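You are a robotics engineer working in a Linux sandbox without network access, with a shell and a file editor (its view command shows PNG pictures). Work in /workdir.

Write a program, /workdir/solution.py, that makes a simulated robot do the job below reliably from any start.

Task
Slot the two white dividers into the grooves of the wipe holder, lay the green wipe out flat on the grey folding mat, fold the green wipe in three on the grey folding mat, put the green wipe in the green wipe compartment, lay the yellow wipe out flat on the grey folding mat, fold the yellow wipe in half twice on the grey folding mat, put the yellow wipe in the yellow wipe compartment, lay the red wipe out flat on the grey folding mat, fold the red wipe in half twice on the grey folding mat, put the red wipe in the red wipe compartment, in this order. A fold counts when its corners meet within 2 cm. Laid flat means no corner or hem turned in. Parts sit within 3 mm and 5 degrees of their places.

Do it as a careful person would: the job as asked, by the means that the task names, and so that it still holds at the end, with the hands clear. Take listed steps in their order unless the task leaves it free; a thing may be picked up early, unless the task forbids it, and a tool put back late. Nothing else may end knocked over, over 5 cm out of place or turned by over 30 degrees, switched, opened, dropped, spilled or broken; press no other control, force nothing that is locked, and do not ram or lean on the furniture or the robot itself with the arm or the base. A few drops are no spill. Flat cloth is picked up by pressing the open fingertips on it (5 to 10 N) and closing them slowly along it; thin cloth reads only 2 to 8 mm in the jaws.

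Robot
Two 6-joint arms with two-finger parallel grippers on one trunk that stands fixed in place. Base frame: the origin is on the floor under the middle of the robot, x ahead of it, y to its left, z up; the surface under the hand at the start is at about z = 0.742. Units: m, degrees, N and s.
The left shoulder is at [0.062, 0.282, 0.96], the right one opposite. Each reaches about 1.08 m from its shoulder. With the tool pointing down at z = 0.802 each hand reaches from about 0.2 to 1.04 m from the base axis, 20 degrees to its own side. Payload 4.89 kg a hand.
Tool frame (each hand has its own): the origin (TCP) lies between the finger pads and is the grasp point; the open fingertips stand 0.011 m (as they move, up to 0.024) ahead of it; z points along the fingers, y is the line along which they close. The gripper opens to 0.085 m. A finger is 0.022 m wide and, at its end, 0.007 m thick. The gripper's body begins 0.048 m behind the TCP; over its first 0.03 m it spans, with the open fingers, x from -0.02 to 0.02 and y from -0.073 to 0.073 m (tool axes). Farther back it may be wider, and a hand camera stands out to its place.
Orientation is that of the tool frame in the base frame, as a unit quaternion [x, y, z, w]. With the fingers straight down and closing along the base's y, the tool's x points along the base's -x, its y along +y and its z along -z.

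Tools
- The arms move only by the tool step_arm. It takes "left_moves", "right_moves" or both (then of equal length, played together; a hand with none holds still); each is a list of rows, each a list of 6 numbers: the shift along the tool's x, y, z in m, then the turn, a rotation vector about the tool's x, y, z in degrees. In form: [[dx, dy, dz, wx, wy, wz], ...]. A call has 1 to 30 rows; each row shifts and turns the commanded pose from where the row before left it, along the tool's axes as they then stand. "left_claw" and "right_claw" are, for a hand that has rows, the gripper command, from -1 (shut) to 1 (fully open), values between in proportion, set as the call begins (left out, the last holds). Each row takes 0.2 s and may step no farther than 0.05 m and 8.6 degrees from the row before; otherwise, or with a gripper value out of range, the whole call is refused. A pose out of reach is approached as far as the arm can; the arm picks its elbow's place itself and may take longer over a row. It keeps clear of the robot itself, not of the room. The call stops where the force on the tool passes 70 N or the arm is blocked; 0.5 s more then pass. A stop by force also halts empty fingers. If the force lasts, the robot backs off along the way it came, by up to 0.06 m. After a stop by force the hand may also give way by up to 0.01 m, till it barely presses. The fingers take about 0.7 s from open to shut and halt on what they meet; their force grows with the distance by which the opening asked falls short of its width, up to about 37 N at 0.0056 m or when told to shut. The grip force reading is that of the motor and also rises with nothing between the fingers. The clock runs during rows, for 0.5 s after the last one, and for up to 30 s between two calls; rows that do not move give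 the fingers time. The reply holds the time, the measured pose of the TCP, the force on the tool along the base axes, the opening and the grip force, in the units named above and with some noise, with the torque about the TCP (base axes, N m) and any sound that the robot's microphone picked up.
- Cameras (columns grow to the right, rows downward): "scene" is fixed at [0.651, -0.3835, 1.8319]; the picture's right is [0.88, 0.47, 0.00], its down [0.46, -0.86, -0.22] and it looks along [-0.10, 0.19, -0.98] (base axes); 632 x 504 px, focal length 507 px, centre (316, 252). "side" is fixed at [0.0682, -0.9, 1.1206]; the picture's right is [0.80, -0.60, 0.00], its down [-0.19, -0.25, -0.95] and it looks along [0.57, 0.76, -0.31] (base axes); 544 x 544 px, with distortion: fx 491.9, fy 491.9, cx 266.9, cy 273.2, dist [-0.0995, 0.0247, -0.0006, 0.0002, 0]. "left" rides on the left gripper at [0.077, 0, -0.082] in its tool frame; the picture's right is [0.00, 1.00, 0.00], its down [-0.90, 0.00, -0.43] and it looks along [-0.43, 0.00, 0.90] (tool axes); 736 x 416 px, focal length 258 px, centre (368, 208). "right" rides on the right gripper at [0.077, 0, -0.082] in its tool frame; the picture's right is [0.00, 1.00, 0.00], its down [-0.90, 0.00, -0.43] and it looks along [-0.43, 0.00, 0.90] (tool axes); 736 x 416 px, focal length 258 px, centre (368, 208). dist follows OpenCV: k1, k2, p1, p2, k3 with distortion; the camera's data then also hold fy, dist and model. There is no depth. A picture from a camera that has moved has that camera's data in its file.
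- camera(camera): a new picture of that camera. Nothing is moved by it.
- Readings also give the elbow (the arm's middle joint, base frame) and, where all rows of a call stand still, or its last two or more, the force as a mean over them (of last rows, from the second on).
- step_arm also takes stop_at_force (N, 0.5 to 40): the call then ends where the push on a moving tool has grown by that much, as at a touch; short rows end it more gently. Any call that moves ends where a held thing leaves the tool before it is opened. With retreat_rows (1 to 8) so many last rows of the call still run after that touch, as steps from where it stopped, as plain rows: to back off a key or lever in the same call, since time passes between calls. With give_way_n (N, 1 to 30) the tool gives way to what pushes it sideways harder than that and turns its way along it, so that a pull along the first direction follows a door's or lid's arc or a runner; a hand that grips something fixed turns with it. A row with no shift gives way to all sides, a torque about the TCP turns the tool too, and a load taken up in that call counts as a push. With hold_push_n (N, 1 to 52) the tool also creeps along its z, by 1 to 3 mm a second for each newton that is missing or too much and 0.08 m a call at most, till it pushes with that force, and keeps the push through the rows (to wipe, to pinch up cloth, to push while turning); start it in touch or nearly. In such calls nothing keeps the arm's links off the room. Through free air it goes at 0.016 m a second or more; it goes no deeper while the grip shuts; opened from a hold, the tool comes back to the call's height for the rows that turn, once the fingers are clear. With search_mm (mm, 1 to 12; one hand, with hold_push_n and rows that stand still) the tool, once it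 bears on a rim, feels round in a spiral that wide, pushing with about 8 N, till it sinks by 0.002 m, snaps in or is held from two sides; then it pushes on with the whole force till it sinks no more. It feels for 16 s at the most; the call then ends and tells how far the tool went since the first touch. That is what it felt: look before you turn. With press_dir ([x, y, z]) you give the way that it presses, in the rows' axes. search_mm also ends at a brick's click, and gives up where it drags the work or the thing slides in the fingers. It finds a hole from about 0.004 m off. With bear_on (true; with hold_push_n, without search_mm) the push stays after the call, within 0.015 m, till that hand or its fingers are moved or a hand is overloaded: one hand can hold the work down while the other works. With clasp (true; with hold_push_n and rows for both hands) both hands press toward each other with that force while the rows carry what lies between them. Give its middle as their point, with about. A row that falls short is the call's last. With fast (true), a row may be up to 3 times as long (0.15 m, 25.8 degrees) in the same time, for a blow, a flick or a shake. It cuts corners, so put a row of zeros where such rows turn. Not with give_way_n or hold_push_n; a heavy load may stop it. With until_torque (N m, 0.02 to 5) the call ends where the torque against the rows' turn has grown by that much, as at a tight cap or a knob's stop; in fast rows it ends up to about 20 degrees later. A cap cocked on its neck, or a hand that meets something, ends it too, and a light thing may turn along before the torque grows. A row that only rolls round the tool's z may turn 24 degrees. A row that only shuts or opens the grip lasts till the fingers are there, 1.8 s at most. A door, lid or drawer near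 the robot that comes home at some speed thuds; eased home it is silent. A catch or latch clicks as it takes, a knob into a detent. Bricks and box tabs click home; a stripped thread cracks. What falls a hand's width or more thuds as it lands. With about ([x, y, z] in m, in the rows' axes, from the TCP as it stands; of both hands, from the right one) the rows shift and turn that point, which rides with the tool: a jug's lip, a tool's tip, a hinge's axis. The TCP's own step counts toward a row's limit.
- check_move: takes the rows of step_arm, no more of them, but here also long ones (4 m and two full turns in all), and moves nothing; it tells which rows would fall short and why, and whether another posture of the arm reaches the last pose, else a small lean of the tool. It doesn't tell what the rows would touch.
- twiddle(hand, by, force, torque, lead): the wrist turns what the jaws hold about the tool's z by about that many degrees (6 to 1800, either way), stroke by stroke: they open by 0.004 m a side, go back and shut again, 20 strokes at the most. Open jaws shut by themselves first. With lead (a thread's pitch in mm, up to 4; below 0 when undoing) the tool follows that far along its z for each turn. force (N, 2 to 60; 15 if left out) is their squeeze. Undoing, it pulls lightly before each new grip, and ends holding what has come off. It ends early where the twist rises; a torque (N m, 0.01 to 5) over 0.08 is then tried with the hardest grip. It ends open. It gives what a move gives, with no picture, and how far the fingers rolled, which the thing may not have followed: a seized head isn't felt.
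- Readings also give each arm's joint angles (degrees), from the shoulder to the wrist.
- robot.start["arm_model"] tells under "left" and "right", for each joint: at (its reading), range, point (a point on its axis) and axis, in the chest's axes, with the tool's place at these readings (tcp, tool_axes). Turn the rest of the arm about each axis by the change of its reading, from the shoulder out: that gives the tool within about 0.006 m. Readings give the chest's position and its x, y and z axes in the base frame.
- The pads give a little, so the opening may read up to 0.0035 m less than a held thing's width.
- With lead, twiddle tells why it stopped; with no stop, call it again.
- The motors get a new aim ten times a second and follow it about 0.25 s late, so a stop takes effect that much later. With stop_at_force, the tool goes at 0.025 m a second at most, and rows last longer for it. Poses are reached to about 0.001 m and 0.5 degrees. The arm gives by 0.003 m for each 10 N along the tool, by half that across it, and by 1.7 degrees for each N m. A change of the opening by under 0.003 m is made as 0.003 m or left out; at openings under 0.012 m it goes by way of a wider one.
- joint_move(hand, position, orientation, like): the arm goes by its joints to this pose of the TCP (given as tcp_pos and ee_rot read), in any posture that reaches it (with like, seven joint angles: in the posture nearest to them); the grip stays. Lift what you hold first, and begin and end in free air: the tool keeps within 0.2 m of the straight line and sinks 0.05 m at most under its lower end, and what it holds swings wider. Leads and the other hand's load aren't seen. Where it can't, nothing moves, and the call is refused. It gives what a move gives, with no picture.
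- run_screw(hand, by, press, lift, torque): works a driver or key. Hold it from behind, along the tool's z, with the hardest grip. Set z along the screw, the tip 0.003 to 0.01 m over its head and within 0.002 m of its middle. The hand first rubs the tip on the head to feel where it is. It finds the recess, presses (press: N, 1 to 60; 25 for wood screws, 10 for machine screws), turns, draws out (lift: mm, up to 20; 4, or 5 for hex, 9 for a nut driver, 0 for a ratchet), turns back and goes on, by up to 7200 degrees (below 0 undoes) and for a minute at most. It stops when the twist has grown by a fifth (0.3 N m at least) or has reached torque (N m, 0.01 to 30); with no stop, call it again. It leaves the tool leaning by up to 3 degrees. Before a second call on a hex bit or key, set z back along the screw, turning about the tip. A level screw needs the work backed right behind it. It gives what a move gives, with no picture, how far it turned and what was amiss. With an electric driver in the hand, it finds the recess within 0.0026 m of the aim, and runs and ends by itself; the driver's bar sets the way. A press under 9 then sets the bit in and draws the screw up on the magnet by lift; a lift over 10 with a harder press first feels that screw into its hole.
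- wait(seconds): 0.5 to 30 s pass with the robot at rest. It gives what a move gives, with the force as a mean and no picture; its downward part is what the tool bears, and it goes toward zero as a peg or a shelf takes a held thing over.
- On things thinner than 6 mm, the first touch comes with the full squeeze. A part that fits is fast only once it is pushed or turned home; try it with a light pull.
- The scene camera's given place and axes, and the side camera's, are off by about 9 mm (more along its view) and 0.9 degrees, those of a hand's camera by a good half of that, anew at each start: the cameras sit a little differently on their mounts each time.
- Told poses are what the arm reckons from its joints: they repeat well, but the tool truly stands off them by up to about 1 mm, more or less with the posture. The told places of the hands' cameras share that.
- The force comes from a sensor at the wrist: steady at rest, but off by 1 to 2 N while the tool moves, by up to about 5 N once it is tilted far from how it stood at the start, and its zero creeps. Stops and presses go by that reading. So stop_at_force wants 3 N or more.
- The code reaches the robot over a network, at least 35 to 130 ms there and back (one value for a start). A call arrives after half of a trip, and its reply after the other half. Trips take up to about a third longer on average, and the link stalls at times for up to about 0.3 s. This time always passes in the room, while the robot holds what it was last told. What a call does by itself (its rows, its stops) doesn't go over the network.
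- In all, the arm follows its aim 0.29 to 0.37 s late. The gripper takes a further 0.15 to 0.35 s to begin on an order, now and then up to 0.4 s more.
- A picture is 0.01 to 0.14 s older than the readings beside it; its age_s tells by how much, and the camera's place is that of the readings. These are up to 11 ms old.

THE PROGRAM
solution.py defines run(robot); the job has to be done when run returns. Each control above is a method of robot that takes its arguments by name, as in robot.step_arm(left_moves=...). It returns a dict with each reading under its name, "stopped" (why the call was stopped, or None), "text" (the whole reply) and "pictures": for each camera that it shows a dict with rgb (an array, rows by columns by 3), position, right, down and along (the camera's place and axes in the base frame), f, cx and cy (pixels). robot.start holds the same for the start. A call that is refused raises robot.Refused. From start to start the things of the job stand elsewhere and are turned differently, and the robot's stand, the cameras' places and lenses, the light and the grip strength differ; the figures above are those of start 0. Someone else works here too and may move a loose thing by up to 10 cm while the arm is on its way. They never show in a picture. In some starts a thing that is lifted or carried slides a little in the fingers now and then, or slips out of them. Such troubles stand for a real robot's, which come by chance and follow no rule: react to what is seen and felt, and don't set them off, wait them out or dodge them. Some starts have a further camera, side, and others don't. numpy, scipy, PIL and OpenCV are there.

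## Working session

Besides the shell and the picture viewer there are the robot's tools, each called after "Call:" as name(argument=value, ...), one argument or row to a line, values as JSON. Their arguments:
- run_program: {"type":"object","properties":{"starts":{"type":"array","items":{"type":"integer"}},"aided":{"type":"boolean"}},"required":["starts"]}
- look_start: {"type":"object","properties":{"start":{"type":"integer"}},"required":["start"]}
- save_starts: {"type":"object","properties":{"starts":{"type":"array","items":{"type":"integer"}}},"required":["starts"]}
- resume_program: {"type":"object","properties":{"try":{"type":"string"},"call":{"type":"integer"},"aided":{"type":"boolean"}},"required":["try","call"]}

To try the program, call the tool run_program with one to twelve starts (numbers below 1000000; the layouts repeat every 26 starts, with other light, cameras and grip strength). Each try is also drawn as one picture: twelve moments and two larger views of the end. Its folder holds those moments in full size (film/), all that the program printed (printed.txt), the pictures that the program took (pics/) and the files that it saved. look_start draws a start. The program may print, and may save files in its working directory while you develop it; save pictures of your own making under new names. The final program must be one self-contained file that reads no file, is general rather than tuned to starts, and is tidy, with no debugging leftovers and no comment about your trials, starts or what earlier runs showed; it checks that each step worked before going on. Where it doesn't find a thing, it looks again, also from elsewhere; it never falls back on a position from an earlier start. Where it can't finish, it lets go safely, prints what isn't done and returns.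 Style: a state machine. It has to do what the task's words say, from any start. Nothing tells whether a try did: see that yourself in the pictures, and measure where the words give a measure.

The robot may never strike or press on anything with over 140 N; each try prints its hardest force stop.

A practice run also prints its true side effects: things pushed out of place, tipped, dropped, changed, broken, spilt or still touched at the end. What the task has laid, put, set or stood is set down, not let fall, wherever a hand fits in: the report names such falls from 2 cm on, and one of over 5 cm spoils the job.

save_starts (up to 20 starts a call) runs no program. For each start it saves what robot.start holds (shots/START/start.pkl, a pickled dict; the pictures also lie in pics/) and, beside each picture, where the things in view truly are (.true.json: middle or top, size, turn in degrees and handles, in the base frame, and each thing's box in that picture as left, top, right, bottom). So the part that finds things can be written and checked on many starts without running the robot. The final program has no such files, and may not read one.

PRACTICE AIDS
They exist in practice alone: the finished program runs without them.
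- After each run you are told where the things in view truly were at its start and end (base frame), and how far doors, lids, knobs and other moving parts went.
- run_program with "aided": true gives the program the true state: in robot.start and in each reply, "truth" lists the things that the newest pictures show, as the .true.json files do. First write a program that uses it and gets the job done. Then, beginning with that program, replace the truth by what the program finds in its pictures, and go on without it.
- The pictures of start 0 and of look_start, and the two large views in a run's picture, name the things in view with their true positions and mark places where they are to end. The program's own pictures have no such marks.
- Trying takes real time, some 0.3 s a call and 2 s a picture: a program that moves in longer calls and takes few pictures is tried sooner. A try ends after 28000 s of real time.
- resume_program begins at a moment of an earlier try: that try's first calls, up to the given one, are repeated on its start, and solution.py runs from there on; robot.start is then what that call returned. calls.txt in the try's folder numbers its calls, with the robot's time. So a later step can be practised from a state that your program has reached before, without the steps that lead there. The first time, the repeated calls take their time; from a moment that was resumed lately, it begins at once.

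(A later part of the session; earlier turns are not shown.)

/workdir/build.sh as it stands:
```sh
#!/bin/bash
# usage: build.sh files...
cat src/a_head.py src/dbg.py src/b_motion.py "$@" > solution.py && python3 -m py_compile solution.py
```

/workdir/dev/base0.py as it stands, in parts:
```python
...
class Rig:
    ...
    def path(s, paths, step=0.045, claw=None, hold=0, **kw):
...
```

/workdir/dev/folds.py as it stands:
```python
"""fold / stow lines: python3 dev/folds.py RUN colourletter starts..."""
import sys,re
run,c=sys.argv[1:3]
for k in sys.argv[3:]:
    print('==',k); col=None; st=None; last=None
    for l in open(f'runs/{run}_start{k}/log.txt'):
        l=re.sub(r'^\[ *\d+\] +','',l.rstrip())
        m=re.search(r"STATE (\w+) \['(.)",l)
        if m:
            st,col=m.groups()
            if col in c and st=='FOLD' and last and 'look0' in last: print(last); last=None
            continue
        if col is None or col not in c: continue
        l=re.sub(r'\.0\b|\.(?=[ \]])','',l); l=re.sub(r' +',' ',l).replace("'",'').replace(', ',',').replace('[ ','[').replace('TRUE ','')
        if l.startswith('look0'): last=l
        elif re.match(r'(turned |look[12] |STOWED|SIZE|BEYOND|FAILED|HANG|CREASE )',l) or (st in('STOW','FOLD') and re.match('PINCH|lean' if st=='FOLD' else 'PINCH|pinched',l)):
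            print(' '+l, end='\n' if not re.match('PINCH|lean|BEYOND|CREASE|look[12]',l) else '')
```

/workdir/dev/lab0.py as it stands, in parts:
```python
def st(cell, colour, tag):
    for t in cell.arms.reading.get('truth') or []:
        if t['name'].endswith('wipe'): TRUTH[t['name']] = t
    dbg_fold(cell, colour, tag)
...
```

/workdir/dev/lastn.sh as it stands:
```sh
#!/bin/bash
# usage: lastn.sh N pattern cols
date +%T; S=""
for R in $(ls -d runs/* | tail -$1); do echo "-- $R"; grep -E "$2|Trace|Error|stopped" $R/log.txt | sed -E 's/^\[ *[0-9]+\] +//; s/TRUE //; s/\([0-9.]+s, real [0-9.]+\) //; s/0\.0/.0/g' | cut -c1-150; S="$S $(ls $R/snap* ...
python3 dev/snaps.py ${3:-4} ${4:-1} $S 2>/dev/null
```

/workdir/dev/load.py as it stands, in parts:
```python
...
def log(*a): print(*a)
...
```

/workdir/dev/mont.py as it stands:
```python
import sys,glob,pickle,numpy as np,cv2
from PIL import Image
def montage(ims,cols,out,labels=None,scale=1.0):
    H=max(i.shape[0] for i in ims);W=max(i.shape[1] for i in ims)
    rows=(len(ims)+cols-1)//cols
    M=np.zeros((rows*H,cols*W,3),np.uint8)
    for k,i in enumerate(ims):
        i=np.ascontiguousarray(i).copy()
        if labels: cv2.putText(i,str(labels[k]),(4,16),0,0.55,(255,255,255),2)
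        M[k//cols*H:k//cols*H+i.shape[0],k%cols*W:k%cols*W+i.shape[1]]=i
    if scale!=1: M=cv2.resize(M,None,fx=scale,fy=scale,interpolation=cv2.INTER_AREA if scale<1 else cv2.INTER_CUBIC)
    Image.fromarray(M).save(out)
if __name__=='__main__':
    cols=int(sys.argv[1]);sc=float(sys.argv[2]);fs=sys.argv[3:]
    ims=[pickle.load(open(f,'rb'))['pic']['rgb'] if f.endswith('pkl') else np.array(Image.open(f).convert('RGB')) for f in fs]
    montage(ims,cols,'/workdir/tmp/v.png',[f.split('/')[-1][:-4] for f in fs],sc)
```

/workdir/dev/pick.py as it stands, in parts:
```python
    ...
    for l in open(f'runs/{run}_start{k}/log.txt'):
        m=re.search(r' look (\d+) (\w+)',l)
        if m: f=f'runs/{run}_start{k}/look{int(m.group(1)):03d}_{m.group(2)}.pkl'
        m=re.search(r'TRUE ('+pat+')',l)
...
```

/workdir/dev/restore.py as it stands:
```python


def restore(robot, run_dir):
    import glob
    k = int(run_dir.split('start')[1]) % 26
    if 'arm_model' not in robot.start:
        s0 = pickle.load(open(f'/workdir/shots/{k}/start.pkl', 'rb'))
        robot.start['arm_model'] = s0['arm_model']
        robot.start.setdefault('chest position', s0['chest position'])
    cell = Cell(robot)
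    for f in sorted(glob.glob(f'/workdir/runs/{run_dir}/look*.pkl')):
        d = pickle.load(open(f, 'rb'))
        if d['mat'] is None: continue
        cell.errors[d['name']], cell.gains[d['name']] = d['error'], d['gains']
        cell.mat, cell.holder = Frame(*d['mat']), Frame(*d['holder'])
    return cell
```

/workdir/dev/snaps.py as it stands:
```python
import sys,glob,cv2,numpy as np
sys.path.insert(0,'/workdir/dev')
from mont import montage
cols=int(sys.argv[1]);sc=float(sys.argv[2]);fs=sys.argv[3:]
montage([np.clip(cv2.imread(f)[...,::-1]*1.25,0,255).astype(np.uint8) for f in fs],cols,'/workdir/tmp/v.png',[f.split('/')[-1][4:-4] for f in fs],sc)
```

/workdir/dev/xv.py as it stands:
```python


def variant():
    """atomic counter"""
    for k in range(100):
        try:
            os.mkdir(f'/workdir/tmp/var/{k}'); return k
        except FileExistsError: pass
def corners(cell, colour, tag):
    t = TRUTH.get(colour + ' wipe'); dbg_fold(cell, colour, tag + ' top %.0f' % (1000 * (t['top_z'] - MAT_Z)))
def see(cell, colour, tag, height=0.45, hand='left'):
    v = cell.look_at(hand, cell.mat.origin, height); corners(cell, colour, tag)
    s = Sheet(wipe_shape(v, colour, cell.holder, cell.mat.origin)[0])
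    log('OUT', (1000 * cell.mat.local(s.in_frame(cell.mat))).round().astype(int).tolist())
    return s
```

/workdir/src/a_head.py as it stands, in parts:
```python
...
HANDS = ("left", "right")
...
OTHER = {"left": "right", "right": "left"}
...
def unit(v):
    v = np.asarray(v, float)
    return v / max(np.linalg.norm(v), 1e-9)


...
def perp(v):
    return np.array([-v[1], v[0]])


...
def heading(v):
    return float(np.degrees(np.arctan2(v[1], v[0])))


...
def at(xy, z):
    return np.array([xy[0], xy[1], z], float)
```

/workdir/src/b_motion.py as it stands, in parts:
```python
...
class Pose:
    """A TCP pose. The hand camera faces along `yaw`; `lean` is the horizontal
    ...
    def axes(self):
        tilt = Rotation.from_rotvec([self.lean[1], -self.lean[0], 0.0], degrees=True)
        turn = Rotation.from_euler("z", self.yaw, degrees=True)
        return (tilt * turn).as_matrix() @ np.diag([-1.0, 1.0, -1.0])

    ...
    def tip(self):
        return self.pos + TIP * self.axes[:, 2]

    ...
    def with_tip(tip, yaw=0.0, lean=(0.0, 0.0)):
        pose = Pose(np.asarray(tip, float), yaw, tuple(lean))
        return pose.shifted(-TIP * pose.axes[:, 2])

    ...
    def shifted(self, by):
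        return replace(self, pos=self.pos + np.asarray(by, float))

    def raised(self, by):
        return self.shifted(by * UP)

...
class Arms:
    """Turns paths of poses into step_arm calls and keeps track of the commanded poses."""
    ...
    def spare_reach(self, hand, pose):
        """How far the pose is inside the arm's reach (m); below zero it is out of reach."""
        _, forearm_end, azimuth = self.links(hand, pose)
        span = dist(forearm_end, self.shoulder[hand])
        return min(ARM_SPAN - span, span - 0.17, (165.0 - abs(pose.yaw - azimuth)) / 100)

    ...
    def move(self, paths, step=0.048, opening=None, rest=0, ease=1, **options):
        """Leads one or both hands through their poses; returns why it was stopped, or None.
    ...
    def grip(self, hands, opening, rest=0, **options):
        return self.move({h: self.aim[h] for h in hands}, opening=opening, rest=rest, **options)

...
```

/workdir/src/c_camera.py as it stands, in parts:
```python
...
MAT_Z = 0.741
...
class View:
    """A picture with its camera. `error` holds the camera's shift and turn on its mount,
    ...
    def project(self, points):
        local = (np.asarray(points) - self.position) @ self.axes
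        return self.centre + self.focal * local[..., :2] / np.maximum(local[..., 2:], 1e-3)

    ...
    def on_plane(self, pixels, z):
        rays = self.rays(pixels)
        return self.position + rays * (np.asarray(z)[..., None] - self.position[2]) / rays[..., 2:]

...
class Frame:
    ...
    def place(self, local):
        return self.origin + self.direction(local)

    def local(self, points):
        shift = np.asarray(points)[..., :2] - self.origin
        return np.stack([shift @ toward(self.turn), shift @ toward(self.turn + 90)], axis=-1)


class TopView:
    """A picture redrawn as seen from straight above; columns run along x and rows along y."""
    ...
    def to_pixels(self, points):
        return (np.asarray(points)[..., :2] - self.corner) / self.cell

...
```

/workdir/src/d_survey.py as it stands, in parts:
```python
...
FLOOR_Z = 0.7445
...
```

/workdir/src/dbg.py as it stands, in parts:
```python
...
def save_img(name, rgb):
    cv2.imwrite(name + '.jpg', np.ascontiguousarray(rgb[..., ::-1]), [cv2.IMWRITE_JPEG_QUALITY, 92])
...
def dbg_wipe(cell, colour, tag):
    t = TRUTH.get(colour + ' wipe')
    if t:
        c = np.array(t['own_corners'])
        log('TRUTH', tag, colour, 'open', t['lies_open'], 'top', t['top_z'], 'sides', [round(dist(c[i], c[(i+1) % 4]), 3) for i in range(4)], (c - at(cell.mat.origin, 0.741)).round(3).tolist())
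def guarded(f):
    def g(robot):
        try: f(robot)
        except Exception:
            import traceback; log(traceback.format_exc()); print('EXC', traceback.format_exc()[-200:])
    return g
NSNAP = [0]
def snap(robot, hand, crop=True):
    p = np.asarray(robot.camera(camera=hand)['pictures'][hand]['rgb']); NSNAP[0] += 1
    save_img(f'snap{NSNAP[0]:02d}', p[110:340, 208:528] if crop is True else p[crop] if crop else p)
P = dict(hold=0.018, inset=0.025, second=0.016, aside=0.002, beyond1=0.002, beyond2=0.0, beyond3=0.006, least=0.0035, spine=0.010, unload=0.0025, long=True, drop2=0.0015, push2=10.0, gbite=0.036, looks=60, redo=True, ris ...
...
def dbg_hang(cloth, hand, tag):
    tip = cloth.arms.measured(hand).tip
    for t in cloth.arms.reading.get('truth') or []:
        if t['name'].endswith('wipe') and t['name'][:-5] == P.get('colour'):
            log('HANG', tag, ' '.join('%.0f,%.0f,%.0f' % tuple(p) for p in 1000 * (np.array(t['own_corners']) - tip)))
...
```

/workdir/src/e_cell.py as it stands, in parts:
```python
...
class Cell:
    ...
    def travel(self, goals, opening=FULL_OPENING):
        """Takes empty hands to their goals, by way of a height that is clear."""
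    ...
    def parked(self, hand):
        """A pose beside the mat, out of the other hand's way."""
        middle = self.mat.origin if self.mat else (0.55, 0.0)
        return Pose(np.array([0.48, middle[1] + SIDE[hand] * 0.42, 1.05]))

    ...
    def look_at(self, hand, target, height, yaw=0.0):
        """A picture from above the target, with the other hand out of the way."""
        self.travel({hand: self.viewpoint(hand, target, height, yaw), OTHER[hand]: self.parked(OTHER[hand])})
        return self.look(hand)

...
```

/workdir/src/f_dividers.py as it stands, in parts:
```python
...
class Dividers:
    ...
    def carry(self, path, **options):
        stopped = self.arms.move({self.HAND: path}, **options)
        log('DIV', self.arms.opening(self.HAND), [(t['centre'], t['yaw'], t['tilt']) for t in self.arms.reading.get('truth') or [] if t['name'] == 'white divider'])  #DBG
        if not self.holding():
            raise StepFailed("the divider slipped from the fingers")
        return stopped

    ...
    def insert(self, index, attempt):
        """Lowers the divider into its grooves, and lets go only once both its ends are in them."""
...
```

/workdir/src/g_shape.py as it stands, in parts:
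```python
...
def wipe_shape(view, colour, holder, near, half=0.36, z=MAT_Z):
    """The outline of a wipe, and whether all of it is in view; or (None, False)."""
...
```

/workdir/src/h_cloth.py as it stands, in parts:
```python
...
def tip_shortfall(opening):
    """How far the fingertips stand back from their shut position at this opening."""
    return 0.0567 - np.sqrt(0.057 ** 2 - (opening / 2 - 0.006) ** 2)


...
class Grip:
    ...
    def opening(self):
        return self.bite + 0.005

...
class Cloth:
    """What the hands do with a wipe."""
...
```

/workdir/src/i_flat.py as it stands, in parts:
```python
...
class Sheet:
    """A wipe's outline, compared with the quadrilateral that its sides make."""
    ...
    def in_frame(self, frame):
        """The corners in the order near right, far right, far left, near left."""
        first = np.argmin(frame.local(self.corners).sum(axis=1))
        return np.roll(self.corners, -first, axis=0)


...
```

```bash
cd /workdir; cat dev/load.py; N=3 python3 dev/pick.py 071 'STOWED [yr]' 0.1 4 1.6 113 116 118 121 123 125; grep -h 'TRUE STOWED [yr]' runs/071_start*/log.txt | cut -c9-
```

```text
import sys,pickle,glob,json,os
sys.path.insert(0,'/workdir/dev')
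from mont import montage
for f in ['a_head','dbg']+[os.path.basename(p)[:-3] for p in sorted(glob.glob('/workdir/src/[b-z]_*.py'))]:
    exec(compile(open(f'/workdir/src/{f}.py').read(),f,'exec'))
def log(*a): print(*a)
def start_truth(i):
    T={}
    for c in ('scene','left','right'):
        for t in json.load(open(f'/workdir/shots/{i}/pics/000_{c}.true.json'))['things']: T.setdefault(t['name'],t)
    return T
TRUE STOWED y 0.27 -131,-344,4 -128,-344,14 -119,-335,13 -103,-345,19 max2d 28 3d 32
TRUE STOWED r 0.26 -87,-524,14 -92,-517,18 -104,-525,7 -114,-518,10 max2d 28 3d 28
TRUE STOWED y 0.27 -128,-231,22 -124,-214,7 -139,-234,21 -98,-223,7 max2d 42 3d 45
TRUE STOWED r 0.26 -112,-402,18 -123,-414,15 -91,-405,24 -102,-419,18 max2d 33 3d 34
TRUE STOWED y 0.26 -120,-318,11 -139,-324,23 -130,-337,21 -130,-280,14 max2d 45 3d 46
TRUE STOWED r 0.25 -117,-505,14 -108,-506,22 -129,-521,6 -129,-507,15 max2d 26 3d 30
TRUE STOWED y 0.25 -119,-213,17 -110,-220,14 -98,-215,21 -124,-218,4 max2d 26 3d 31
TRUE STOWED r 0.27 -131,-388,6 -104,-390,10 -119,-395,11 -127,-394,14 max2d 27 3d 27
```

View /workdir/tmp/v.png

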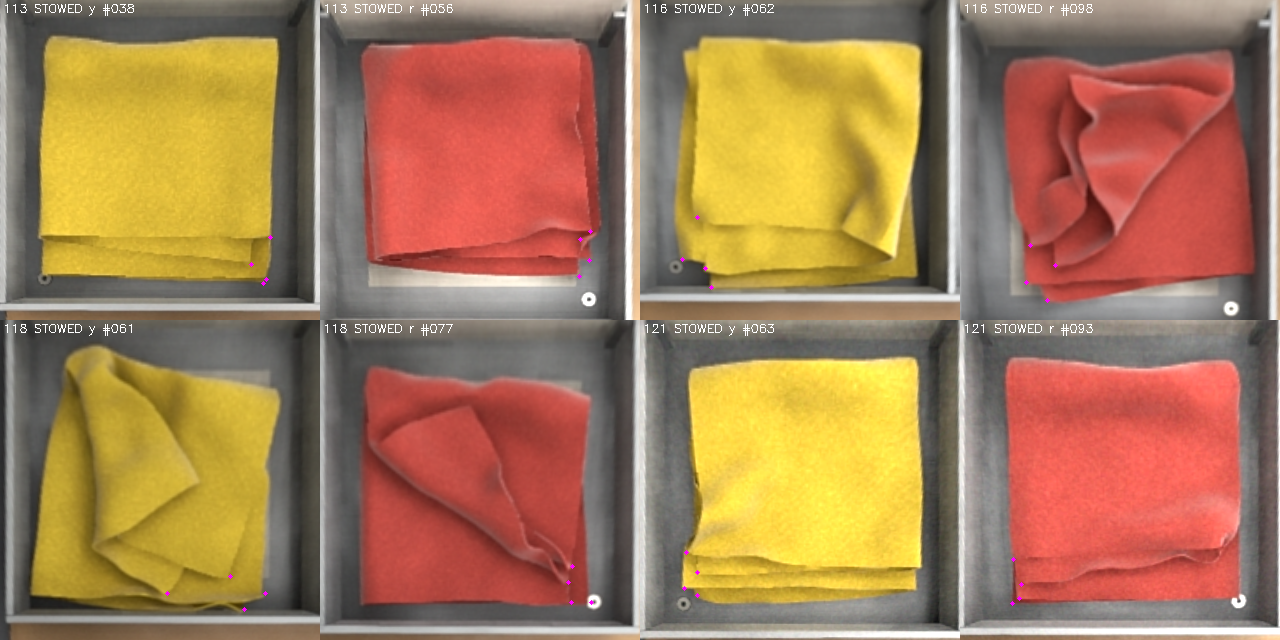

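```bash
cd /workdir; python3 dev/folds.py 071 yr 113 116 118 121 123 125 | sed -E 's/SIZE.*//; s/HANG.*//; s/ 3d [0-9]+//; s/max2d/m/g' | grep -v '^ *$' | grep -v look0 | cut -c1-150
```

```text
== 113
 PINCH [(l,1,0,0.0044),(r,1,0,0.0052)] lean 45 turned y 0.51 -125,170,1 -108,163,16 -127,-106,4 -140,-103,8 m 18
 look1 y 0.51 -125,170,1 -120,164,13 -127,-106,4 -140,-103,7 m 13 
 PINCH [(l,2,0,0.0109)] PINCH chew [0.0099] lean 45 turned y 0.27 -125,170,1 -116,179,12 -106,172,15 -115,153,19 m 26
 look2 y 0.27 -125,170,1 -117,179,11 -105,174,10 -115,163,16 m 20 
 PINCH bite 52 width 145.5 PINCH [(r,4,0,0.0068)] PINCH chew [0.0057] PINCH chew [0.006] PINCH chew [0.0057] pinched y 0.23 -125,170,1 -117,179,12 -10
 STOWED y 0.27 -131,-344,4 -128,-344,14 -119,-335,13 -103,-345,19 m 28
 BEYOND -9 [1 2] 
 PINCH [(l,1,1,0.0021),(r,1,1,0.0029)] lean 45 turned r 0.5 -140,-134,4 -131,-129,6 -128,140,11 -135,140,8 m 10
 look1 r 0.48 -140,-134,3 -133,-118,3 -139,142,6 -136,140,5 m 17 
 PINCH [(l,2,0,0.0047)] lean 45 turned r 0.26 -123,133,20 -125,128,15 -136,151,4 -136,141,2 m 25
 look2 r 0.26 -121,149,11 -122,141,14 -136,151,3 -136,140,1 m 17 
 PINCH bite 50 width 143.4 PINCH [(r,4,0,0.0068)] PINCH chew [0.0044] pinched r 0.21 -120,140,12 -122,136,14 -135,148,3 -137,140,2 m 18
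 STOWED r 0.26 -87,-524,14 -92,-517,18 -104,-525,7 -114,-518,10 m 28
 BEYOND 5 [15 -6] 
== 116
 FAILED the wipe slipped from the fingers
 PINCH [(l,1,0,0.0023),(r,1,0,0.0032)] lean 30 turned y 0.49 148,-112,5 141,-116,3 135,155,10 112,156,17 m 23
 look1 y 0.49 160,-105,3 141,-116,3 135,155,9 128,157,17 m 22 
 PINCH [(l,2,6,0.0036)] lean 45 turned y 0.28 153,154,12 135,131,17 137,155,5 130,166,14 m 35
 look2 y 0.28 153,155,8 135,157,14 137,155,4 132,167,10 m 24 
 PINCH [(l,1,0,0.0023),(r,1,0,0.0029)] lean 30 turned y 0.49 132,-125,6 124,142,19 124,154,1 137,-112,14 m 14
 look1 y 0.5 135,-128,4 133,139,1 128,154,1 141,-115,11 m 16 
 PINCH [(l,2,6,0.0043)] lean 45 turned y 0.26 141,146,21 130,139,1 128,154,1 147,129,9 m 31
 look2 y 0.26 141,154,15 129,139,1 128,154,1 147,131,9 m 30 
 PINCH bite 50.8 width 142.2 PINCH [(r,4,0,0.0076)] PINCH chew [0.004] pinched y 0.23 140,153,19 129,139,1 128,154,1 145,130,14 m 29
 STOWED y 0.27 -128,-231,22 -124,-214,7 -139,-234,21 -98,-223,7 m 42
 BEYOND 1 [-8 -4] 
 PINCH [(l,1,0,0.0029),(r,1,0,0.0023)] lean 33 turned r 0.49 136,-115,12 135,-120,11 129,150,12 112,151,17 m 17
 look1 r 0.5 139,-120,8 139,-120,6 129,150,11 123,152,12 m 6 
 PINCH [(l,2,6,0.0076)] PINCH chew [0.0029] FAILED the pinch did not catch all layers
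 PINCH [(l,1,0,0.0029),(r,1,0,0.0049)] lean 33 turned r 0.49 104,156,16 123,150,10 115,-119,1 99,-116,3 m 20
 look1 r 0.5 116,155,12 124,150,10 115,-119,1 99,-116,3 m 16 
 PINCH [(l,2,0,0.0029)] FAILED the pinch did not catch all layers
 PINCH [(l,1,0,0.004),(r,1,0,0.0036)] lean 30 turned r 0.49 125,139,18 134,138,17 135,-130,2 120,-131,3 m 15
 look1 r 0.5 136,139,15 138,138,15 136,-130,2 120,-131,2 m 16 
 PINCH [(l,2,6,0.004)] lean 45 turned r 0.26 137,146,13 139,138,14 134,112,20 126,122,13 m 34
 look2 r 0.26 138,146,11 140,138,13 124,133,14 121,141,14 m 19 
 PINCH bite 52.8 width 145.5 PINCH [(r,4,0,0.0076)] PINCH chew [0.0059] PINCH chew [0.0072] PINCH chew [0.0072] pinched r 0.21 135,145,14 137,138,16 1
 STOWED r 0.26 -112,-402,18 -123,-414,15 -91,-405,24 -102,-419,18 m 33
 BEYOND 4 [10 -9] 
== 118
 PINCH [(l,1,0,0.0015),(r,1,0,0.0056)] PINCH chew [0.0015,0.0028] lean 45 turned y 0.51 -145,-129,1 -136,-112,8 -138,146,9 -147,141,12 m 19
 look1 y 0.5 -145,-129,1 -142,-112,3 -141,146,4 -151,147,5 m 17 
 PINCH [(l,2,0,0.0028)] FAILED the pinch did not catch all layers
 PINCH [(l,1,3,0.0015),(r,1,3,0.0015)] lean 45 turned y 0.53 -146,-130,10 -139,140,1 -134,138,15 -122,-118,15 m 27
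 look1 y 0.5 -146,-129,8 -144,139,1 -147,137,18 -127,-121,15 m 21 
 PINCH [(l,2,0,0.0052)] lean 45 turned y 0.27 -151,133,7 -144,137,1 -146,147,16 -132,147,11 m 24
 look2 y 0.27 -151,135,6 -144,137,1 -147,148,14 -132,148,9 m 23 
 PINCH bite 53.9 width 147.1 PINCH [(r,4,0,0.0036)] pinched y 0.22 -150,135,8 -144,137,1 -146,147,16 -129,148,10 m 25
 STOWED y 0.26 -120,-318,11 -139,-324,23 -130,-337,21 -130,-280,14 m 45
 BEYOND 1 [-11 8] 
 PINCH [(l,1,1,0.008),(r,1,1,0.0024)] PINCH chew [0.002,0.002] lean 45 turned r 0.52 -127,-120,10 -137,-122,1 -145,150,6 -133,147,10 m 12
 look1 r 0.52 -128,-121,5 -137,-122,1 -145,150,5 -134,147,11 m 11 
 PINCH [(l,2,0,0.0052)] lean 45 turned r 0.26 -131,142,14 -142,118,19 -145,150,2 -133,152,10 m 35
 look2 r 0.26 -130,148,8 -137,140,17 -145,150,1 -134,153,6 m 15 
 PINCH bite 51.7 width 142.3 PINCH [(r,4,0,0.0071)] PINCH chew [0.006] PINCH chew [0.0056] PINCH chew [0.006] pinched r 0.21 -132,148,12 -135,138,20 -
 STOWED r 0.25 -117,-505,14 -108,-506,22 -129,-521,6 -129,-507,15 m 26
 BEYOND -9 [-6 4] 
== 121
 PINCH [(l,1,0,0.0029),(r,1,0,0.0029)] lean 45 turned y 0.5 122,-124,17 134,-122,2 129,149,12 111,148,19 m 18
 look1 y 0.5 131,-125,11 134,-122,2 130,149,10 125,150,14 m 5 
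 PINCH [(l,2,0,0.0032)] FAILED the pinch did not catch all layers
 PINCH [(l,1,0,0.0029),(r,1,0,0.0076)] PINCH chew [0.0029,0.0079] lean 45 turned y 0.5 125,145,19 117,-117,17 132,-127,10 133,134,2 m 18
 look1 y 0.5 135,145,18 127,-117,14 134,-127,7 132,133,1 m 12 
 PINCH [(l,2,0,0.0036)] lean 45 turned y 0.26 134,153,10 136,141,9 134,133,30 131,133,1 m 20
 look2 y 0.26 136,152,6 134,148,8 135,145,19 131,133,1 m 20 
 PINCH bite 51.4 width 141.4 PINCH [(r,4,0,0.0072)] PINCH chew [0.0065] PINCH chew [0.0048] pinched y 0.22 136,152,10 133,142,10 132,141,24 131,133,1 
 STOWED y 0.25 -119,-213,17 -110,-220,14 -98,-215,21 -124,-218,4 m 26
 BEYOND -6 [3 -2] 
 FAILED a hand did not get to its place
 FAILED the pinch did not catch the wipe
 PINCH [(l,1,0,0.0089),(r,1,0,0.0032)] PINCH chew [0.0079,0.0029] lean 45 turned r 0.49 140,147,11 141,-128,14 138,-127,14 130,136,17 m 15
 look1 r 0.49 141,147,10 144,-128,10 145,-127,12 138,137,14 m 10 
 PINCH [(l,2,0,0.004)] lean 45 turned r 0.26 143,147,6 142,128,9 135,145,12 137,148,12 m 21
 look2 r 0.26 144,147,4 143,128,6 135,147,8 139,148,8 m 21 
 PINCH bite 52.5 width 142.9 PINCH [(r,4,0,0.0056)] PINCH chew [0.0048] pinched r 0.21 144,147,5 141,128,8 134,147,8 138,149,9 m 21
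 STOWED r 0.27 -131,-388,6 -104,-390,10 -119,-395,11 -127,-394,14 m 27
 BEYOND -9 [1 -2] 
== 123
== 125
 FAILED a hand did not get to its place
 FAILED the wipe slipped from the fingers
```

```bash
cd /workdir; cat > dev/closeups.py <<'E'
"""raw crops of the look that precedes 'PINCH [(l,2' lines"""
import sys,re,glob
sys.path.insert(0,'/workdir/dev')
from load import *
run=sys.argv[1]; ims=[]
for k in sys.argv[2:]:
    for l in open(f'runs/{run}_start{k}/log.txt'):
        m=re.search(r' look (\d+) (\w+)',l)
        if m: f=f'runs/{run}_start{k}/look{int(m.group(1)):03d}_{m.group(2)}.pkl'
        if re.search(r"PINCH \[\('l', 2, .*\)\]",l) and "'r'" not in l and st=='FOLD':
            d=pickle.load(open(f,'rb')); p=d['pic']; p['rgb']=p['rgb'].astype(np.float32)*d['gains'].astype(np.float32); v=View(d['name'],p,d['error'])
            t=d['truth'][col+' wipe']; cs=np.array(t['own_corners']); c=cs[np.argsort(np.linalg.norm(cs[:,:2]-v.position[:2],axis=1))[:2]]
            top=TopView(v,c.mean(axis=0),0.05,z=MAT_Z+0.004,cell=0.0004)
            im=np.clip(top.rgb*1.3,0,255).astype(np.uint8)[...,::-1].copy()
            for q in c:
                u=top.to_pixels(v.on_plane(v.project(np.array(q)),MAT_Z+0.004)); cv2.circle(im,(int(u[0]),int(u[1])),2,(255,0,255),-1)
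            cv2.putText(im,f'{k} z{(c[:,2]*1000-741).round()}',(3,12),0,0.4,(255,255,255),1); ims.append(im)
        m=re.search(r"STATE (\w+) \['(\w+)",l)
        if m: st,col=m.groups()
ims=ims[:15]
while len(ims)%5: ims.append(np.zeros_like(ims[0]))
cv2.imwrite('tmp/v.png',np.vstack([np.hstack(ims[i:i+5]) for i in range(0,len(ims),5)]))
E
python3 dev/closeups.py 071 113 116 118 121
```

```text
(no output)
```

View /workdir/tmp/v.png

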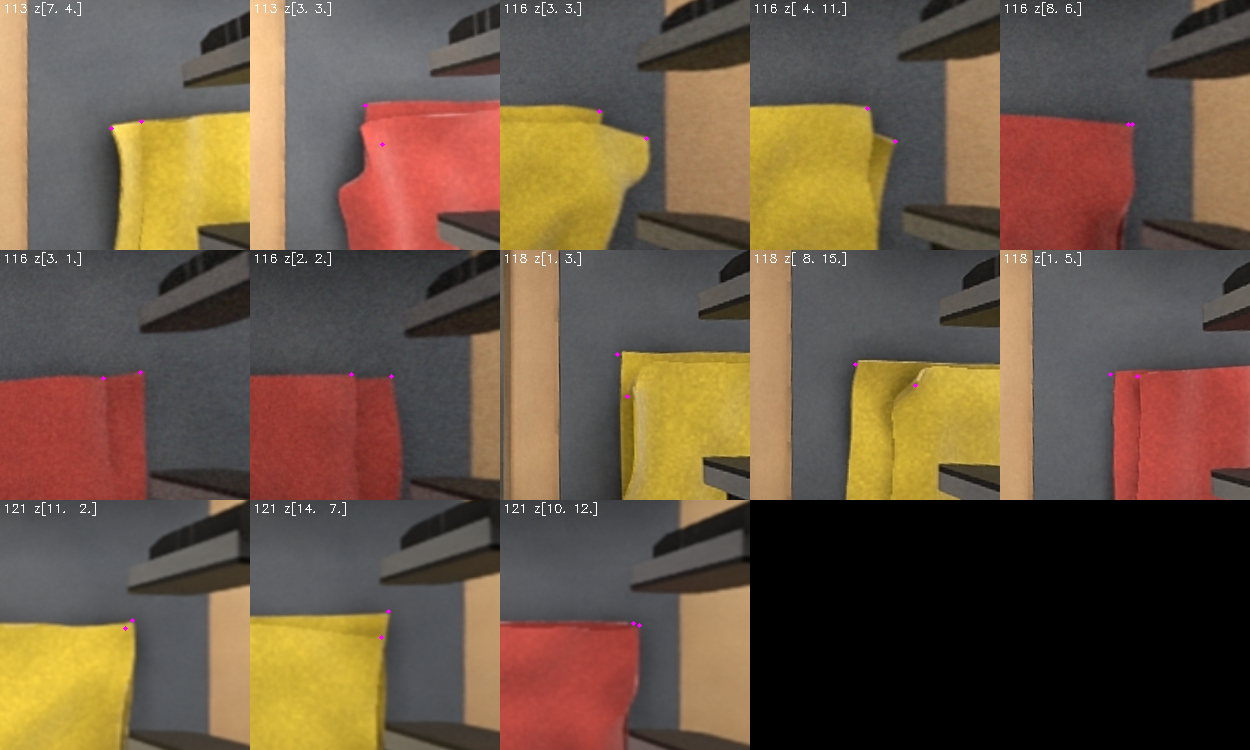

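```bash
cd /workdir; cp -r src old/src_v6; cat > tmp/reach.py <<'E'
import sys
sys.path.insert(0,'/workdir/dev')
from load import *
class R: start=pickle.load(open('/workdir/shots/0/start.pkl','rb'))
arms=Arms(R)
mats=[(.49,.04),(.49,-.01),(.54,-.10),(.64,.04),(.64,-.10),(.69,-.10)]
for far in HANDS:
  for way in (1,-1):
    for lean in (0,30,45):
      out=[]
      for m in mats:
        r=[]
        for h,dx in ((far,0.125),(OTHER[far],-0.125)):
            p=Pose.with_tip((m[0]+dx,m[1]+way*0.04,MAT_Z+0.008),0.0,(0,-way*lean))
            r.append(int(1000*arms.spare_reach(h,p)))
        out.append(tuple(r))
      print(far,way,lean,out)
print('green far edge')
for lean in (0,20,35,45):
    print(lean,[int(1000*arms.spare_reach('left',Pose.with_tip((m[0]+0.155,m[1]-0.368+0.11,FLOOR_Z+0.008),0.0,(lean,0)))) for m in mats], [int(1000*arms.spare_reach('left',Pose.with_tip((m[0]+0.155,m[1]-0.368+0.11,FLOOR_Z+0.008),-90.0,(0,-lean)))) for m in mats])
print('red two hands')
for lean in (25,):
    print(lean,[int(1000*arms.spare_reach('left',Pose.with_tip((m[0]+0.035-0.091+0.06,m[1]-0.368-0.086+0.06,FLOOR_Z+0.008),-90.0,(0,-lean)))) for m in mats],[int(1000*arms.spare_reach('right',Pose.with_tip((m[0]+0.035-0.091+0.06,m[1]-0.368-0.086-0.06,FLOOR_Z+0.008),90.0,(0,lean)))) for m in mats])
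E
python3 tmp/reach.py
```

```text
left 1 0 [(272, 303), (244, 260), (149, 221), (138, 246), (67, 298), (25, 303)]
left 1 30 [(307, 209), (314, 255), (225, 309), (189, 134), (136, 246), (90, 212)]
left 1 45 [(290, 146), (307, 193), (248, 253), (202, 77), (157, 195), (110, 163)]
left -1 0 [(226, 235), (194, 194), (96, 166), (100, 304), (19, 251), (-20, 295)]
left -1 30 [(133, 129), (95, 94), (-6, 90), (20, 252), (-74, 189), (-110, 239)]
left -1 45 [(84, 98), (44, 63), (-58, 72), (-21, 227), (-123, 175), (-157, 226)]
right 1 0 [(174, 171), (207, 210), (218, 314), (55, 285), (129, 261), (84, 225)]
right 1 30 [(72, 74), (110, 107), (137, 211), (-32, 212), (57, 288), (16, 311)]
right 1 45 [(20, 45), (60, 76), (93, 181), (-78, 191), (18, 261), (-21, 304)]
right -1 0 [(226, 235), (255, 277), (255, 259), (99, 304), (162, 200), (115, 167)]
right -1 30 [(300, 283), (319, 237), (303, 133), (161, 199), (203, 83), (154, 55)]
right -1 45 [(319, 222), (300, 175), (314, 71), (179, 146), (213, 25), (162, 0)]
green far edge
0 [54, 16, -85, -54, -151, -186] [54, 16, -85, -54, -151, -186]
20 [112, 72, -30, 11, -92, -125] [120, 84, -16, 3, -87, -124]
35 [142, 100, -2, 45, -61, -93] [157, 123, 22, 37, -50, -88]
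45 [151, 109, 6, 57, -50, -81] [174, 140, 39, 52, -34, -73]
red two hands
25 [126, 83, -20, 35, -75, -106] [184, 206, 291, 314, 258, 213]
```

```bash
cd /workdir; cat > dev/lab2.py <<'E'

@dataclass(frozen=True)
class Ridge:
    point: np.ndarray       # where the outer end of the fingertips is set down
    inward: np.ndarray
    yaw: float
    lean: float = 0.0       # the fingers point inward
    ground: float = MAT_Z
    def pose(self, opening):
        a = np.radians(self.lean)
        pose = Pose.with_tip(at(self.point + 0.011 * np.cos(a) * self.inward, self.ground + 0.011 * abs(np.sin(a))), self.yaw, self.lean * self.inward)
        return pose.shifted(tip_shortfall(opening) * pose.axes[:, 2])
def ridge_pinch(robot, cell, grips, widest=0.046, push=7.0, stages=(0.035, 0.024, 0.013), shot=None):
    arms = cell.arms
    poses = {h: g.pose(widest) for h, g in grips.items()}
    cell.travel({h: cell.parked(h) for h in HANDS} | {h: p.raised(0.045) for h, p in poses.items()}, opening=widest)
    arms.move({h: p.raised(0.004) for h, p in poses.items()}, step=0.022)
    arms.grip(grips, None, rest=2, hold_push_n=push)
    for o in stages:
        lift = {h: arms.aim[h].pos[2] - poses[h].pos[2] for h in grips}
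        poses = {h: g.pose(o) for h, g in grips.items()}
        arms.move({h: poses[h].raised(lift[h]) for h in grips}, opening=o, hold_push_n=push)
    if shot: snap(robot, shot, (slice(150, 320), slice(283, 453)))
    arms.move({h: arms.aim[h].raised(0.002) for h in grips})
    arms.grip(grips, 0.0)
    log('PINCH', [(h[0], arms.opening(h)) for h in grips], {h[0]: round(1000 * v, 1) for h, v in lift.items()})
def drape(cell, cloth, grips, way, shift, hang=0.121, lean=0.0, low=0.006):
    """shift: where the tips end, from where they are"""
    arms = cell.arms
    here = {h: arms.aim[h] for h in grips}
    def poses(*places):
        return {h: [Pose.with_tip(at(p.tip[:2] + s, p.tip[2] - 0.002 + z), p.yaw, np.asarray(p.lean) - l * way) for s, z, l in places] for h, p in here.items()}
    start = shift - (hang + 0.05) * way
    cloth.carry(poses((0 * way, hang + 0.025, 0), (start, hang + 0.025, 0)), step=0.03, ease=3)
    dbg_hang(cloth, 'right', 'high')
    cloth.carry(poses((start + 0.01 * way, hang + 0.003, 0), (start + 0.05 * way, hang - 0.018, 0), (shift - 0.045 * way, 0.03, 0.6 * lean), (shift, low, lean)), step=0.018, ease=2)
def close_up(robot, cell, colour, tag, place, half=0.19, height=0.40):
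    v = cell.look_at('left', place, height); corners(cell, colour, tag)
    s = Sheet(wipe_shape(v, colour, cell.holder, cell.mat.origin)[0])
    log('OUT', (1000 * cell.mat.local(s.in_frame(cell.mat))).round().astype(int).tolist())
    NSNAP[0] += 1
    im = TopView(v, s.middle, half, cell=half / 160).rgb
    save_img('snap%02d' % NSNAP[0], np.ascontiguousarray(np.rot90(np.clip(1.3 * im, 0, 255).astype(np.uint8).transpose(1, 0, 2), 2)))
    return s
E
cat > dev/e30.py <<'E'
def run(robot):
    cell = restore(robot, '025_start22'); arms = cell.arms; cloth = Cloth(cell); colour = P['colour'] = 'red'; mat = cell.mat
    v = variant()
    s = see(cell, colour, 'flat'); nr, fr, fl, nl = s.in_frame(mat)
    near, far = (nr + nl) / 2, (fr + fl) / 2; ahead = unit(far - near); way = perp(ahead)
    grips = {'left': Ridge(far - 0.026 * ahead, ahead, heading(ahead)), 'right': Ridge(near + 0.004 * ahead, ahead, heading(ahead))}
    ridge_pinch(robot, cell, grips)
    st(cell, colour, 'pinched')
    drape(cell, cloth, grips, way, mat.place((0, 0.045)) - s.middle, lean=45, low=0.008)
    st(cell, colour, 'laid')
    arms.move({h: arms.aim[h].raised(0.005) for h in grips}, opening=0.016, rest=1)
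    arms.move({h: [arms.aim[h].shifted(at(a * way, u)) for a, u in ((0.025, 0.012), (0.035, 0.06))] for h in grips}, step=0.015)
    st(cell, colour, 'released')
    s = close_up(robot, cell, colour, 'half', mat.origin); nr, fr, fl, nl = s.in_frame(mat)
    right, left = (nr + fr) / 2, (nl + fl) / 2; leftward = unit(left - right); way = -perp(leftward)
    grips = {'left': Ridge(left - 0.005 * leftward, -leftward, heading(-leftward), 25), 'right': Ridge(right + 0.001 * leftward, leftward, heading(leftward), 25)}
    ridge_pinch(robot, cell, grips)
    st(cell, colour, 'pinched')
    drape(cell, cloth, grips, way, mat.place((0.05, 0.0)) - s.middle, lean=0, low=0.004)
    st(cell, colour, 'laid')
    arms.grip(grips, 0.018, rest=1)
    arms.move({h: arms.aim[h].shifted(-0.06 * arms.aim[h].axes[:, 2]) for h in grips}, step=0.015)
    s = close_up(robot, cell, colour, 'quarter', mat.origin, 0.11, 0.28)
run = guarded(run)
E
rm -rf tmp/var; mkdir -p tmp/var; ./build.sh src/[c-j]_*.py dev/restore.py dev/xv.py dev/lab0.py dev/lab1.py dev/lab2.py dev/e30.py
```

```text
(no output)
```

Call:
resume_program(
  try="025_start22",
  call=61,
  aided=true,
)

```text
start 22: the program ran to its end; ended at 166 s after 32 calls; force stops 0; side effects: none; picture: runs/073_start22/film.png
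truly, at the start (base frame, m): white divider middle [0.701, -0.365, 0.78], turned -90.0 degrees; white divider middle [0.745, -0.365, 0.78], turned -90.0 degrees; green wipe middle [0.773, 0.044, 0.754], its own corners [[0.785, 0.085, 0.741], [0.719, 0.136, 0.751], [0.746, -0.054, 0.741], [0.843, -0.058, 0.743]], 34% lying open; grey folding mat top [0.488, -0.005, 0.741], turned -90.0 degrees; green wipe compartment top [0.594, -0.373, 0.744], turned -90.0 degrees; yellow wipe middle [0.43, 0.308, 0.756], its own corners [[0.41, 0.272, 0.741], [0.478, 0.209, 0.756], [0.455, 0.411, 0.741], [0.35, 0.363, 0.742]], 28% lying open; yellow wipe compartment top [0.432, -0.287, 0.744], turned -90.0 degrees; red wipe middle [0.723, 0.383, 0.755], its own corners [[0.694, 0.367, 0.741], [0.645, 0.306, 0.748], [0.828, 0.4, 0.741], [0.799, 0.49, 0.742]], 35% lying open; red wipe compartment top [0.432, -0.459, 0.744], turned -90.0 degrees
truly, at the end (base frame, m): white divider middle [0.701, -0.365, 0.78], turned -90.0 degrees; white divider middle [0.745, -0.365, 0.78], turned -90.0 degrees; green wipe middle [0.773, 0.044, 0.754], its own corners [[0.785, 0.085, 0.741], [0.719, 0.136, 0.751], [0.746, -0.054, 0.741], [0.843, -0.058, 0.743]], 34% lying open; grey folding mat top [0.488, -0.005, 0.741], turned -90.0 degrees; green wipe compartment top [0.594, -0.373, 0.744], turned -90.0 degrees; yellow wipe middle [0.43, 0.308, 0.756], its own corners [[0.41, 0.272, 0.741], [0.478, 0.209, 0.756], [0.455, 0.411, 0.741], [0.35, 0.363, 0.742]], 28% lying open; yellow wipe compartment top [0.432, -0.287, 0.744], turned -90.0 degrees; red wipe middle [0.472, 0.007, 0.747], its own corners [[0.414, -0.064, 0.752], [0.417, -0.064, 0.751], [0.406, -0.029, 0.742], [0.392, -0.015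, 0.742]], 28% lying open; red wipe compartment top [0.432, -0.459, 0.744], turned -90.0 degrees
```

```bash
cd /workdir; dev/lastn.sh 1 'TRUE|PINCH|HANG|OUT' 2 1.5
```

```text
21:59:33
-- runs/073_start22
flat top 13 r 0.98 -145,-118,1 131,-121,4 129,151,7 -139,158,5 
OUT [[-150, -116], [131, -125], [135, 154], [-143, 158]]
PINCH [('l', .0023), ('r', .0027)] {'l': np.float64(-0.5), 'r': np.float64(-0.2)}
pinched r 0.89 -149,-103,1 128,-110,4 133,133,5 -143,143,5 
HANG high -12,-2,-126 263,-9,-125 260,6,-125 -12,3,-124
laid r 0.5 -142,-76,7 134,-82,9 132,-83,7 -144,-76,3 max2d 2 3d 4
released r 0.51 -142,-76,7 134,-82,9 132,-83,7 -144,-76,4 max2d 2 3d 4
half top 14 r 0.51 -142,-76,7 134,-82,9 132,-83,7 -144,-76,4 max2d 2 3d 4
OUT [[-144, -79], [140, -88], [141, 53], [-142, 61]]
PINCH [('l', .0027), ('r', .0023)] {'l': np.float64(0.3), 'r': np.float64(1.2)}
pinched r 0.47 -127,-75,5 122,-75,6 127,-75,6 -135,-71,5 max2d 9 3d 9
HANG high -14,-5,-124 22,-3,-122 42,29,-146 36,36,-150
laid r 0.27 -75,-59,12 -71,-59,10 -82,-24,1 -96,-10,1 max2d 37 3d 38
quarter top 26 r 0.28 -74,-59,11 -71,-59,10 -82,-24,1 -96,-10,1 max2d 37 3d 38
OUT [[-86, -62], [68, -68], [69, 68], [-89, 100]]
```

View /workdir/tmp/v.png

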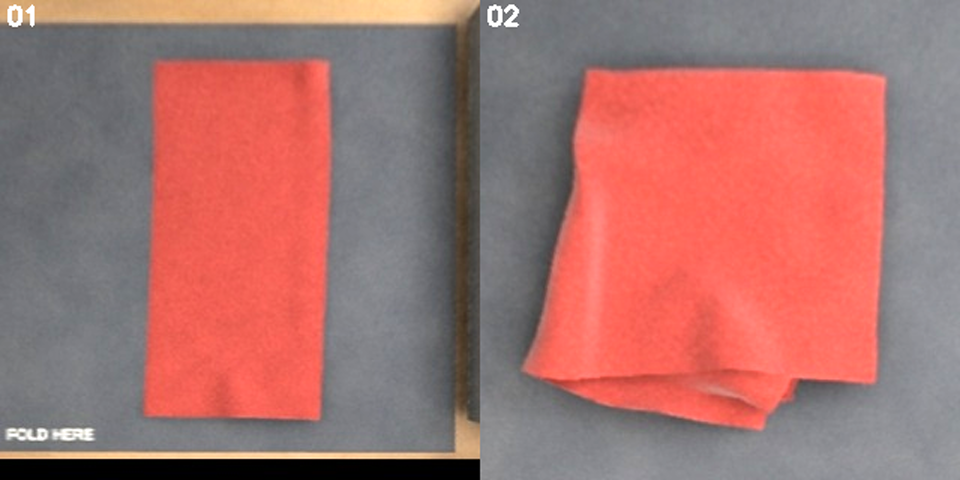

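```bash
cd /workdir; sed -n '62,95p' runs/073_start22/calls.txt | cut -c1-70 | awk 'NR>=14 && NR<=22'; cat > dev/e31.py <<'E'
def run(robot):
    cell = restore(robot, '025_start22'); arms = cell.arms; cloth = Cloth(cell); colour = P['colour'] = 'red'; mat = cell.mat
    v = variant(); crop = (slice(150, 320), slice(283, 453))
    s = see(cell, colour, 'half'); nr, fr, fl, nl = s.in_frame(mat)
    right, left = (nr + fr) / 2, (nl + fl) / 2; leftward = unit(left - right); way = -perp(leftward)
    inl, drag = [(0.002, 0.010), (-0.001, 0.013)][v]
    grips = {'left': Ridge(left - inl * leftward, -leftward, heading(-leftward), 25), 'right': Ridge(right + 0.003 * leftward, leftward, heading(leftward), 25)}
    p = replace(grips['right'], point=right + 0.008 * leftward).pose(0.046)
    cell.travel({'left': cell.parked('left'), 'right': p.raised(0.04)}, opening=0.046)
    arms.move({'right': p.raised(0.004)}, step=0.022)
    arms.grip(['right'], None, rest=3, hold_push_n=3)
    arms.move({'right': arms.aim['right'].shifted(at(drag * leftward, 0))}, step=0.005, hold_push_n=3)
    arms.move({'right': arms.aim['right'].raised(0.03)}, step=0.02); st(cell, colour, 'dragged'); snap(robot, 'right', crop)
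    ridge_pinch(robot, cell, grips, shot='right')
    snap(robot, 'left', crop)
    st(cell, colour, 'pinched')
    arms.move({h: arms.aim[h].raised(0.03) for h in grips}, step=0.02); snap(robot, 'right', crop)
    arms.move({h: arms.aim[h].raised(-0.0) for h in grips}, step=0.02)
    for h in grips: arms.aim[h] = arms.aim[h]
    drape(cell, cloth, grips, way, mat.place((0.05, 0.0)) - s.middle, lean=0, low=0.004, base=-0.03)
    st(cell, colour, 'laid')
    arms.grip(grips, 0.018, rest=1)
    arms.move({h: arms.aim[h].shifted(-0.06 * arms.aim[h].axes[:, 2]) for h in grips}, step=0.015)
    s = close_up(robot, cell, colour, 'quarter', mat.origin, 0.11, 0.28)
run = guarded(run)
E
python3 - <<'E'
s=open('/workdir/dev/lab2.py').read()
s=s.replace("lean=0.0, low=0.006):","lean=0.0, low=0.006, base=0.0):").replace("p.tip[2] - 0.002 + z","p.tip[2] - 0.002 + base + z")
open('/workdir/dev/lab2.py','w').write(s)
E
cat dev/snaps.py; rm -rf tmp/var; mkdir -p tmp/var; ./build.sh src/[c-j]_*.py dev/restore.py dev/xv.py dev/lab0.py dev/lab1.py dev/lab2.py dev/e31.py
```

```text
75 133.0 s step_arm
76 133.9 s step_arm
77 136.1 s step_arm
78 136.1 s camera
79 139.7 s step_arm
80 141.8 s step_arm
81 143.1 s step_arm
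82 144.8 s step_arm
83 146.4 s step_arm
import sys,glob,cv2,numpy as np
sys.path.insert(0,'/workdir/dev')
from mont import montage
cols=int(sys.argv[1]);sc=float(sys.argv[2]);fs=sys.argv[3:]
montage([np.clip(cv2.imread(f)[...,::-1]*1.25,0,255).astype(np.uint8) for f in fs],cols,'/workdir/tmp/v.png',[f.split('/')[-1][4:-4] for f in fs],sc)
```

Call:
resume_program(
  try="073_start22",
  call=78,
  aided=true,
)

```text
start 22: the program ran to its end; ended at 180 s after 29 calls; force stops 0; side effects: none; picture: runs/074_start22/film.png
truly, at the start (base frame, m): white divider middle [0.701, -0.365, 0.78], turned -90.0 degrees; white divider middle [0.745, -0.365, 0.78], turned -90.0 degrees; green wipe middle [0.773, 0.044, 0.754], its own corners [[0.785, 0.085, 0.741], [0.719, 0.136, 0.751], [0.746, -0.054, 0.741], [0.843, -0.058, 0.743]], 34% lying open; grey folding mat top [0.488, -0.005, 0.741], turned -90.0 degrees; green wipe compartment top [0.594, -0.373, 0.744], turned -90.0 degrees; yellow wipe middle [0.43, 0.308, 0.756], its own corners [[0.41, 0.272, 0.741], [0.478, 0.209, 0.756], [0.455, 0.411, 0.741], [0.35, 0.363, 0.742]], 28% lying open; yellow wipe compartment top [0.432, -0.287, 0.744], turned -90.0 degrees; red wipe middle [0.723, 0.383, 0.755], its own corners [[0.694, 0.367, 0.741], [0.645, 0.306, 0.748], [0.828, 0.4, 0.741], [0.799, 0.49, 0.742]], 35% lying open; red wipe compartment top [0.432, -0.459, 0.744], turned -90.0 degrees
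truly, at the end (base frame, m): white divider middle [0.701, -0.365, 0.78], turned -90.0 degrees; white divider middle [0.745, -0.365, 0.78], turned -90.0 degrees; green wipe middle [0.773, 0.044, 0.754], its own corners [[0.785, 0.085, 0.741], [0.719, 0.136, 0.751], [0.746, -0.054, 0.741], [0.843, -0.058, 0.743]], 34% lying open; grey folding mat top [0.488, -0.005, 0.741], turned -90.0 degrees; green wipe compartment top [0.594, -0.373, 0.744], turned -90.0 degrees; yellow wipe middle [0.43, 0.308, 0.756], its own corners [[0.41, 0.272, 0.741], [0.478, 0.209, 0.756], [0.455, 0.411, 0.741], [0.35, 0.363, 0.742]], 28% lying open; yellow wipe compartment top [0.432, -0.287, 0.744], turned -90.0 degrees; red wipe middle [0.48, -0.007, 0.746], its own corners [[0.412, -0.069, 0.756], [0.425, -0.076, 0.743], [0.422, -0.078, 0.744], [0.41, -0.068, 0.751]], 27% lying open; red wipe compartment top [0.432, -0.459, 0.744], turned -90.0 degrees
```

Call:
resume_program(
  try="073_start22",
  call=78,
  aided=true,
)

```text
start 22: the program ran to its end; ended at 168 s after 23 calls; force stops 0; side effects: wp red is still touched; picture: runs/075_start22/film.png
truly, at the start (base frame, m): white divider middle [0.701, -0.365, 0.78], turned -90.0 degrees; white divider middle [0.745, -0.365, 0.78], turned -90.0 degrees; green wipe middle [0.773, 0.044, 0.754], its own corners [[0.785, 0.085, 0.741], [0.719, 0.136, 0.751], [0.746, -0.054, 0.741], [0.843, -0.058, 0.743]], 34% lying open; grey folding mat top [0.488, -0.005, 0.741], turned -90.0 degrees; green wipe compartment top [0.594, -0.373, 0.744], turned -90.0 degrees; yellow wipe middle [0.43, 0.308, 0.756], its own corners [[0.41, 0.272, 0.741], [0.478, 0.209, 0.756], [0.455, 0.411, 0.741], [0.35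, 0.363, 0.742]], 28% lying open; yellow wipe compartment top [0.432, -0.287, 0.744], turned -90.0 degrees; red wipe middle [0.723, 0.383, 0.755], its own corners [[0.694, 0.367, 0.741], [0.645, 0.306, 0.748], [0.828, 0.4, 0.741], [0.799, 0.49, 0.742]], 35% lying open; red wipe compartment top [0.432, -0.459, 0.744], turned -90.0 degrees
truly, at the end (base frame, m): white divider middle [0.701, -0.365, 0.78], turned -90.0 degrees; white divider middle [0.745, -0.365, 0.78], turned -90.0 degrees; green wipe middle [0.773, 0.044, 0.754], its own corners [[0.785, 0.085, 0.741], [0.719, 0.136, 0.751], [0.746, -0.054, 0.741], [0.843, -0.058, 0.743]], 34% lying open; grey folding mat top [0.488, -0.005, 0.741], turned -90.0 degrees; green wipe compartment top [0.594, -0.373, 0.744], turned -90.0 degrees; yellow wipe middle [0.43, 0.308, 0.756], its own corners [[0.41, 0.272, 0.741], [0.478, 0.209, 0.756], [0.455, 0.411, 0.741], [0.35, 0.363, 0.742]], 28% lying open; yellow wipe compartment top [0.432, -0.287, 0.744], turned -90.0 degrees; red wipe middle [0.376, -0.042, 0.813], its own corners [[0.351, -0.114, 0.784], [0.351, -0.125, 0.795], [0.342, -0.129, 0.786], [0.357, -0.106, 0.768]], 13% lying open; red wipe compartment top [0.432, -0.459, 0.744], turned -90.0 degrees
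EXC ^^^^^^^^^^^^^^^^^^^^^^^^^^^^^^^^^^^^^^^^^^
  File "solution.py", line 1089, in carry
    raise StepFailed("the wipe slipped from the fingers")
<run_path>.StepFailed: the wipe slipped from the fingers
```

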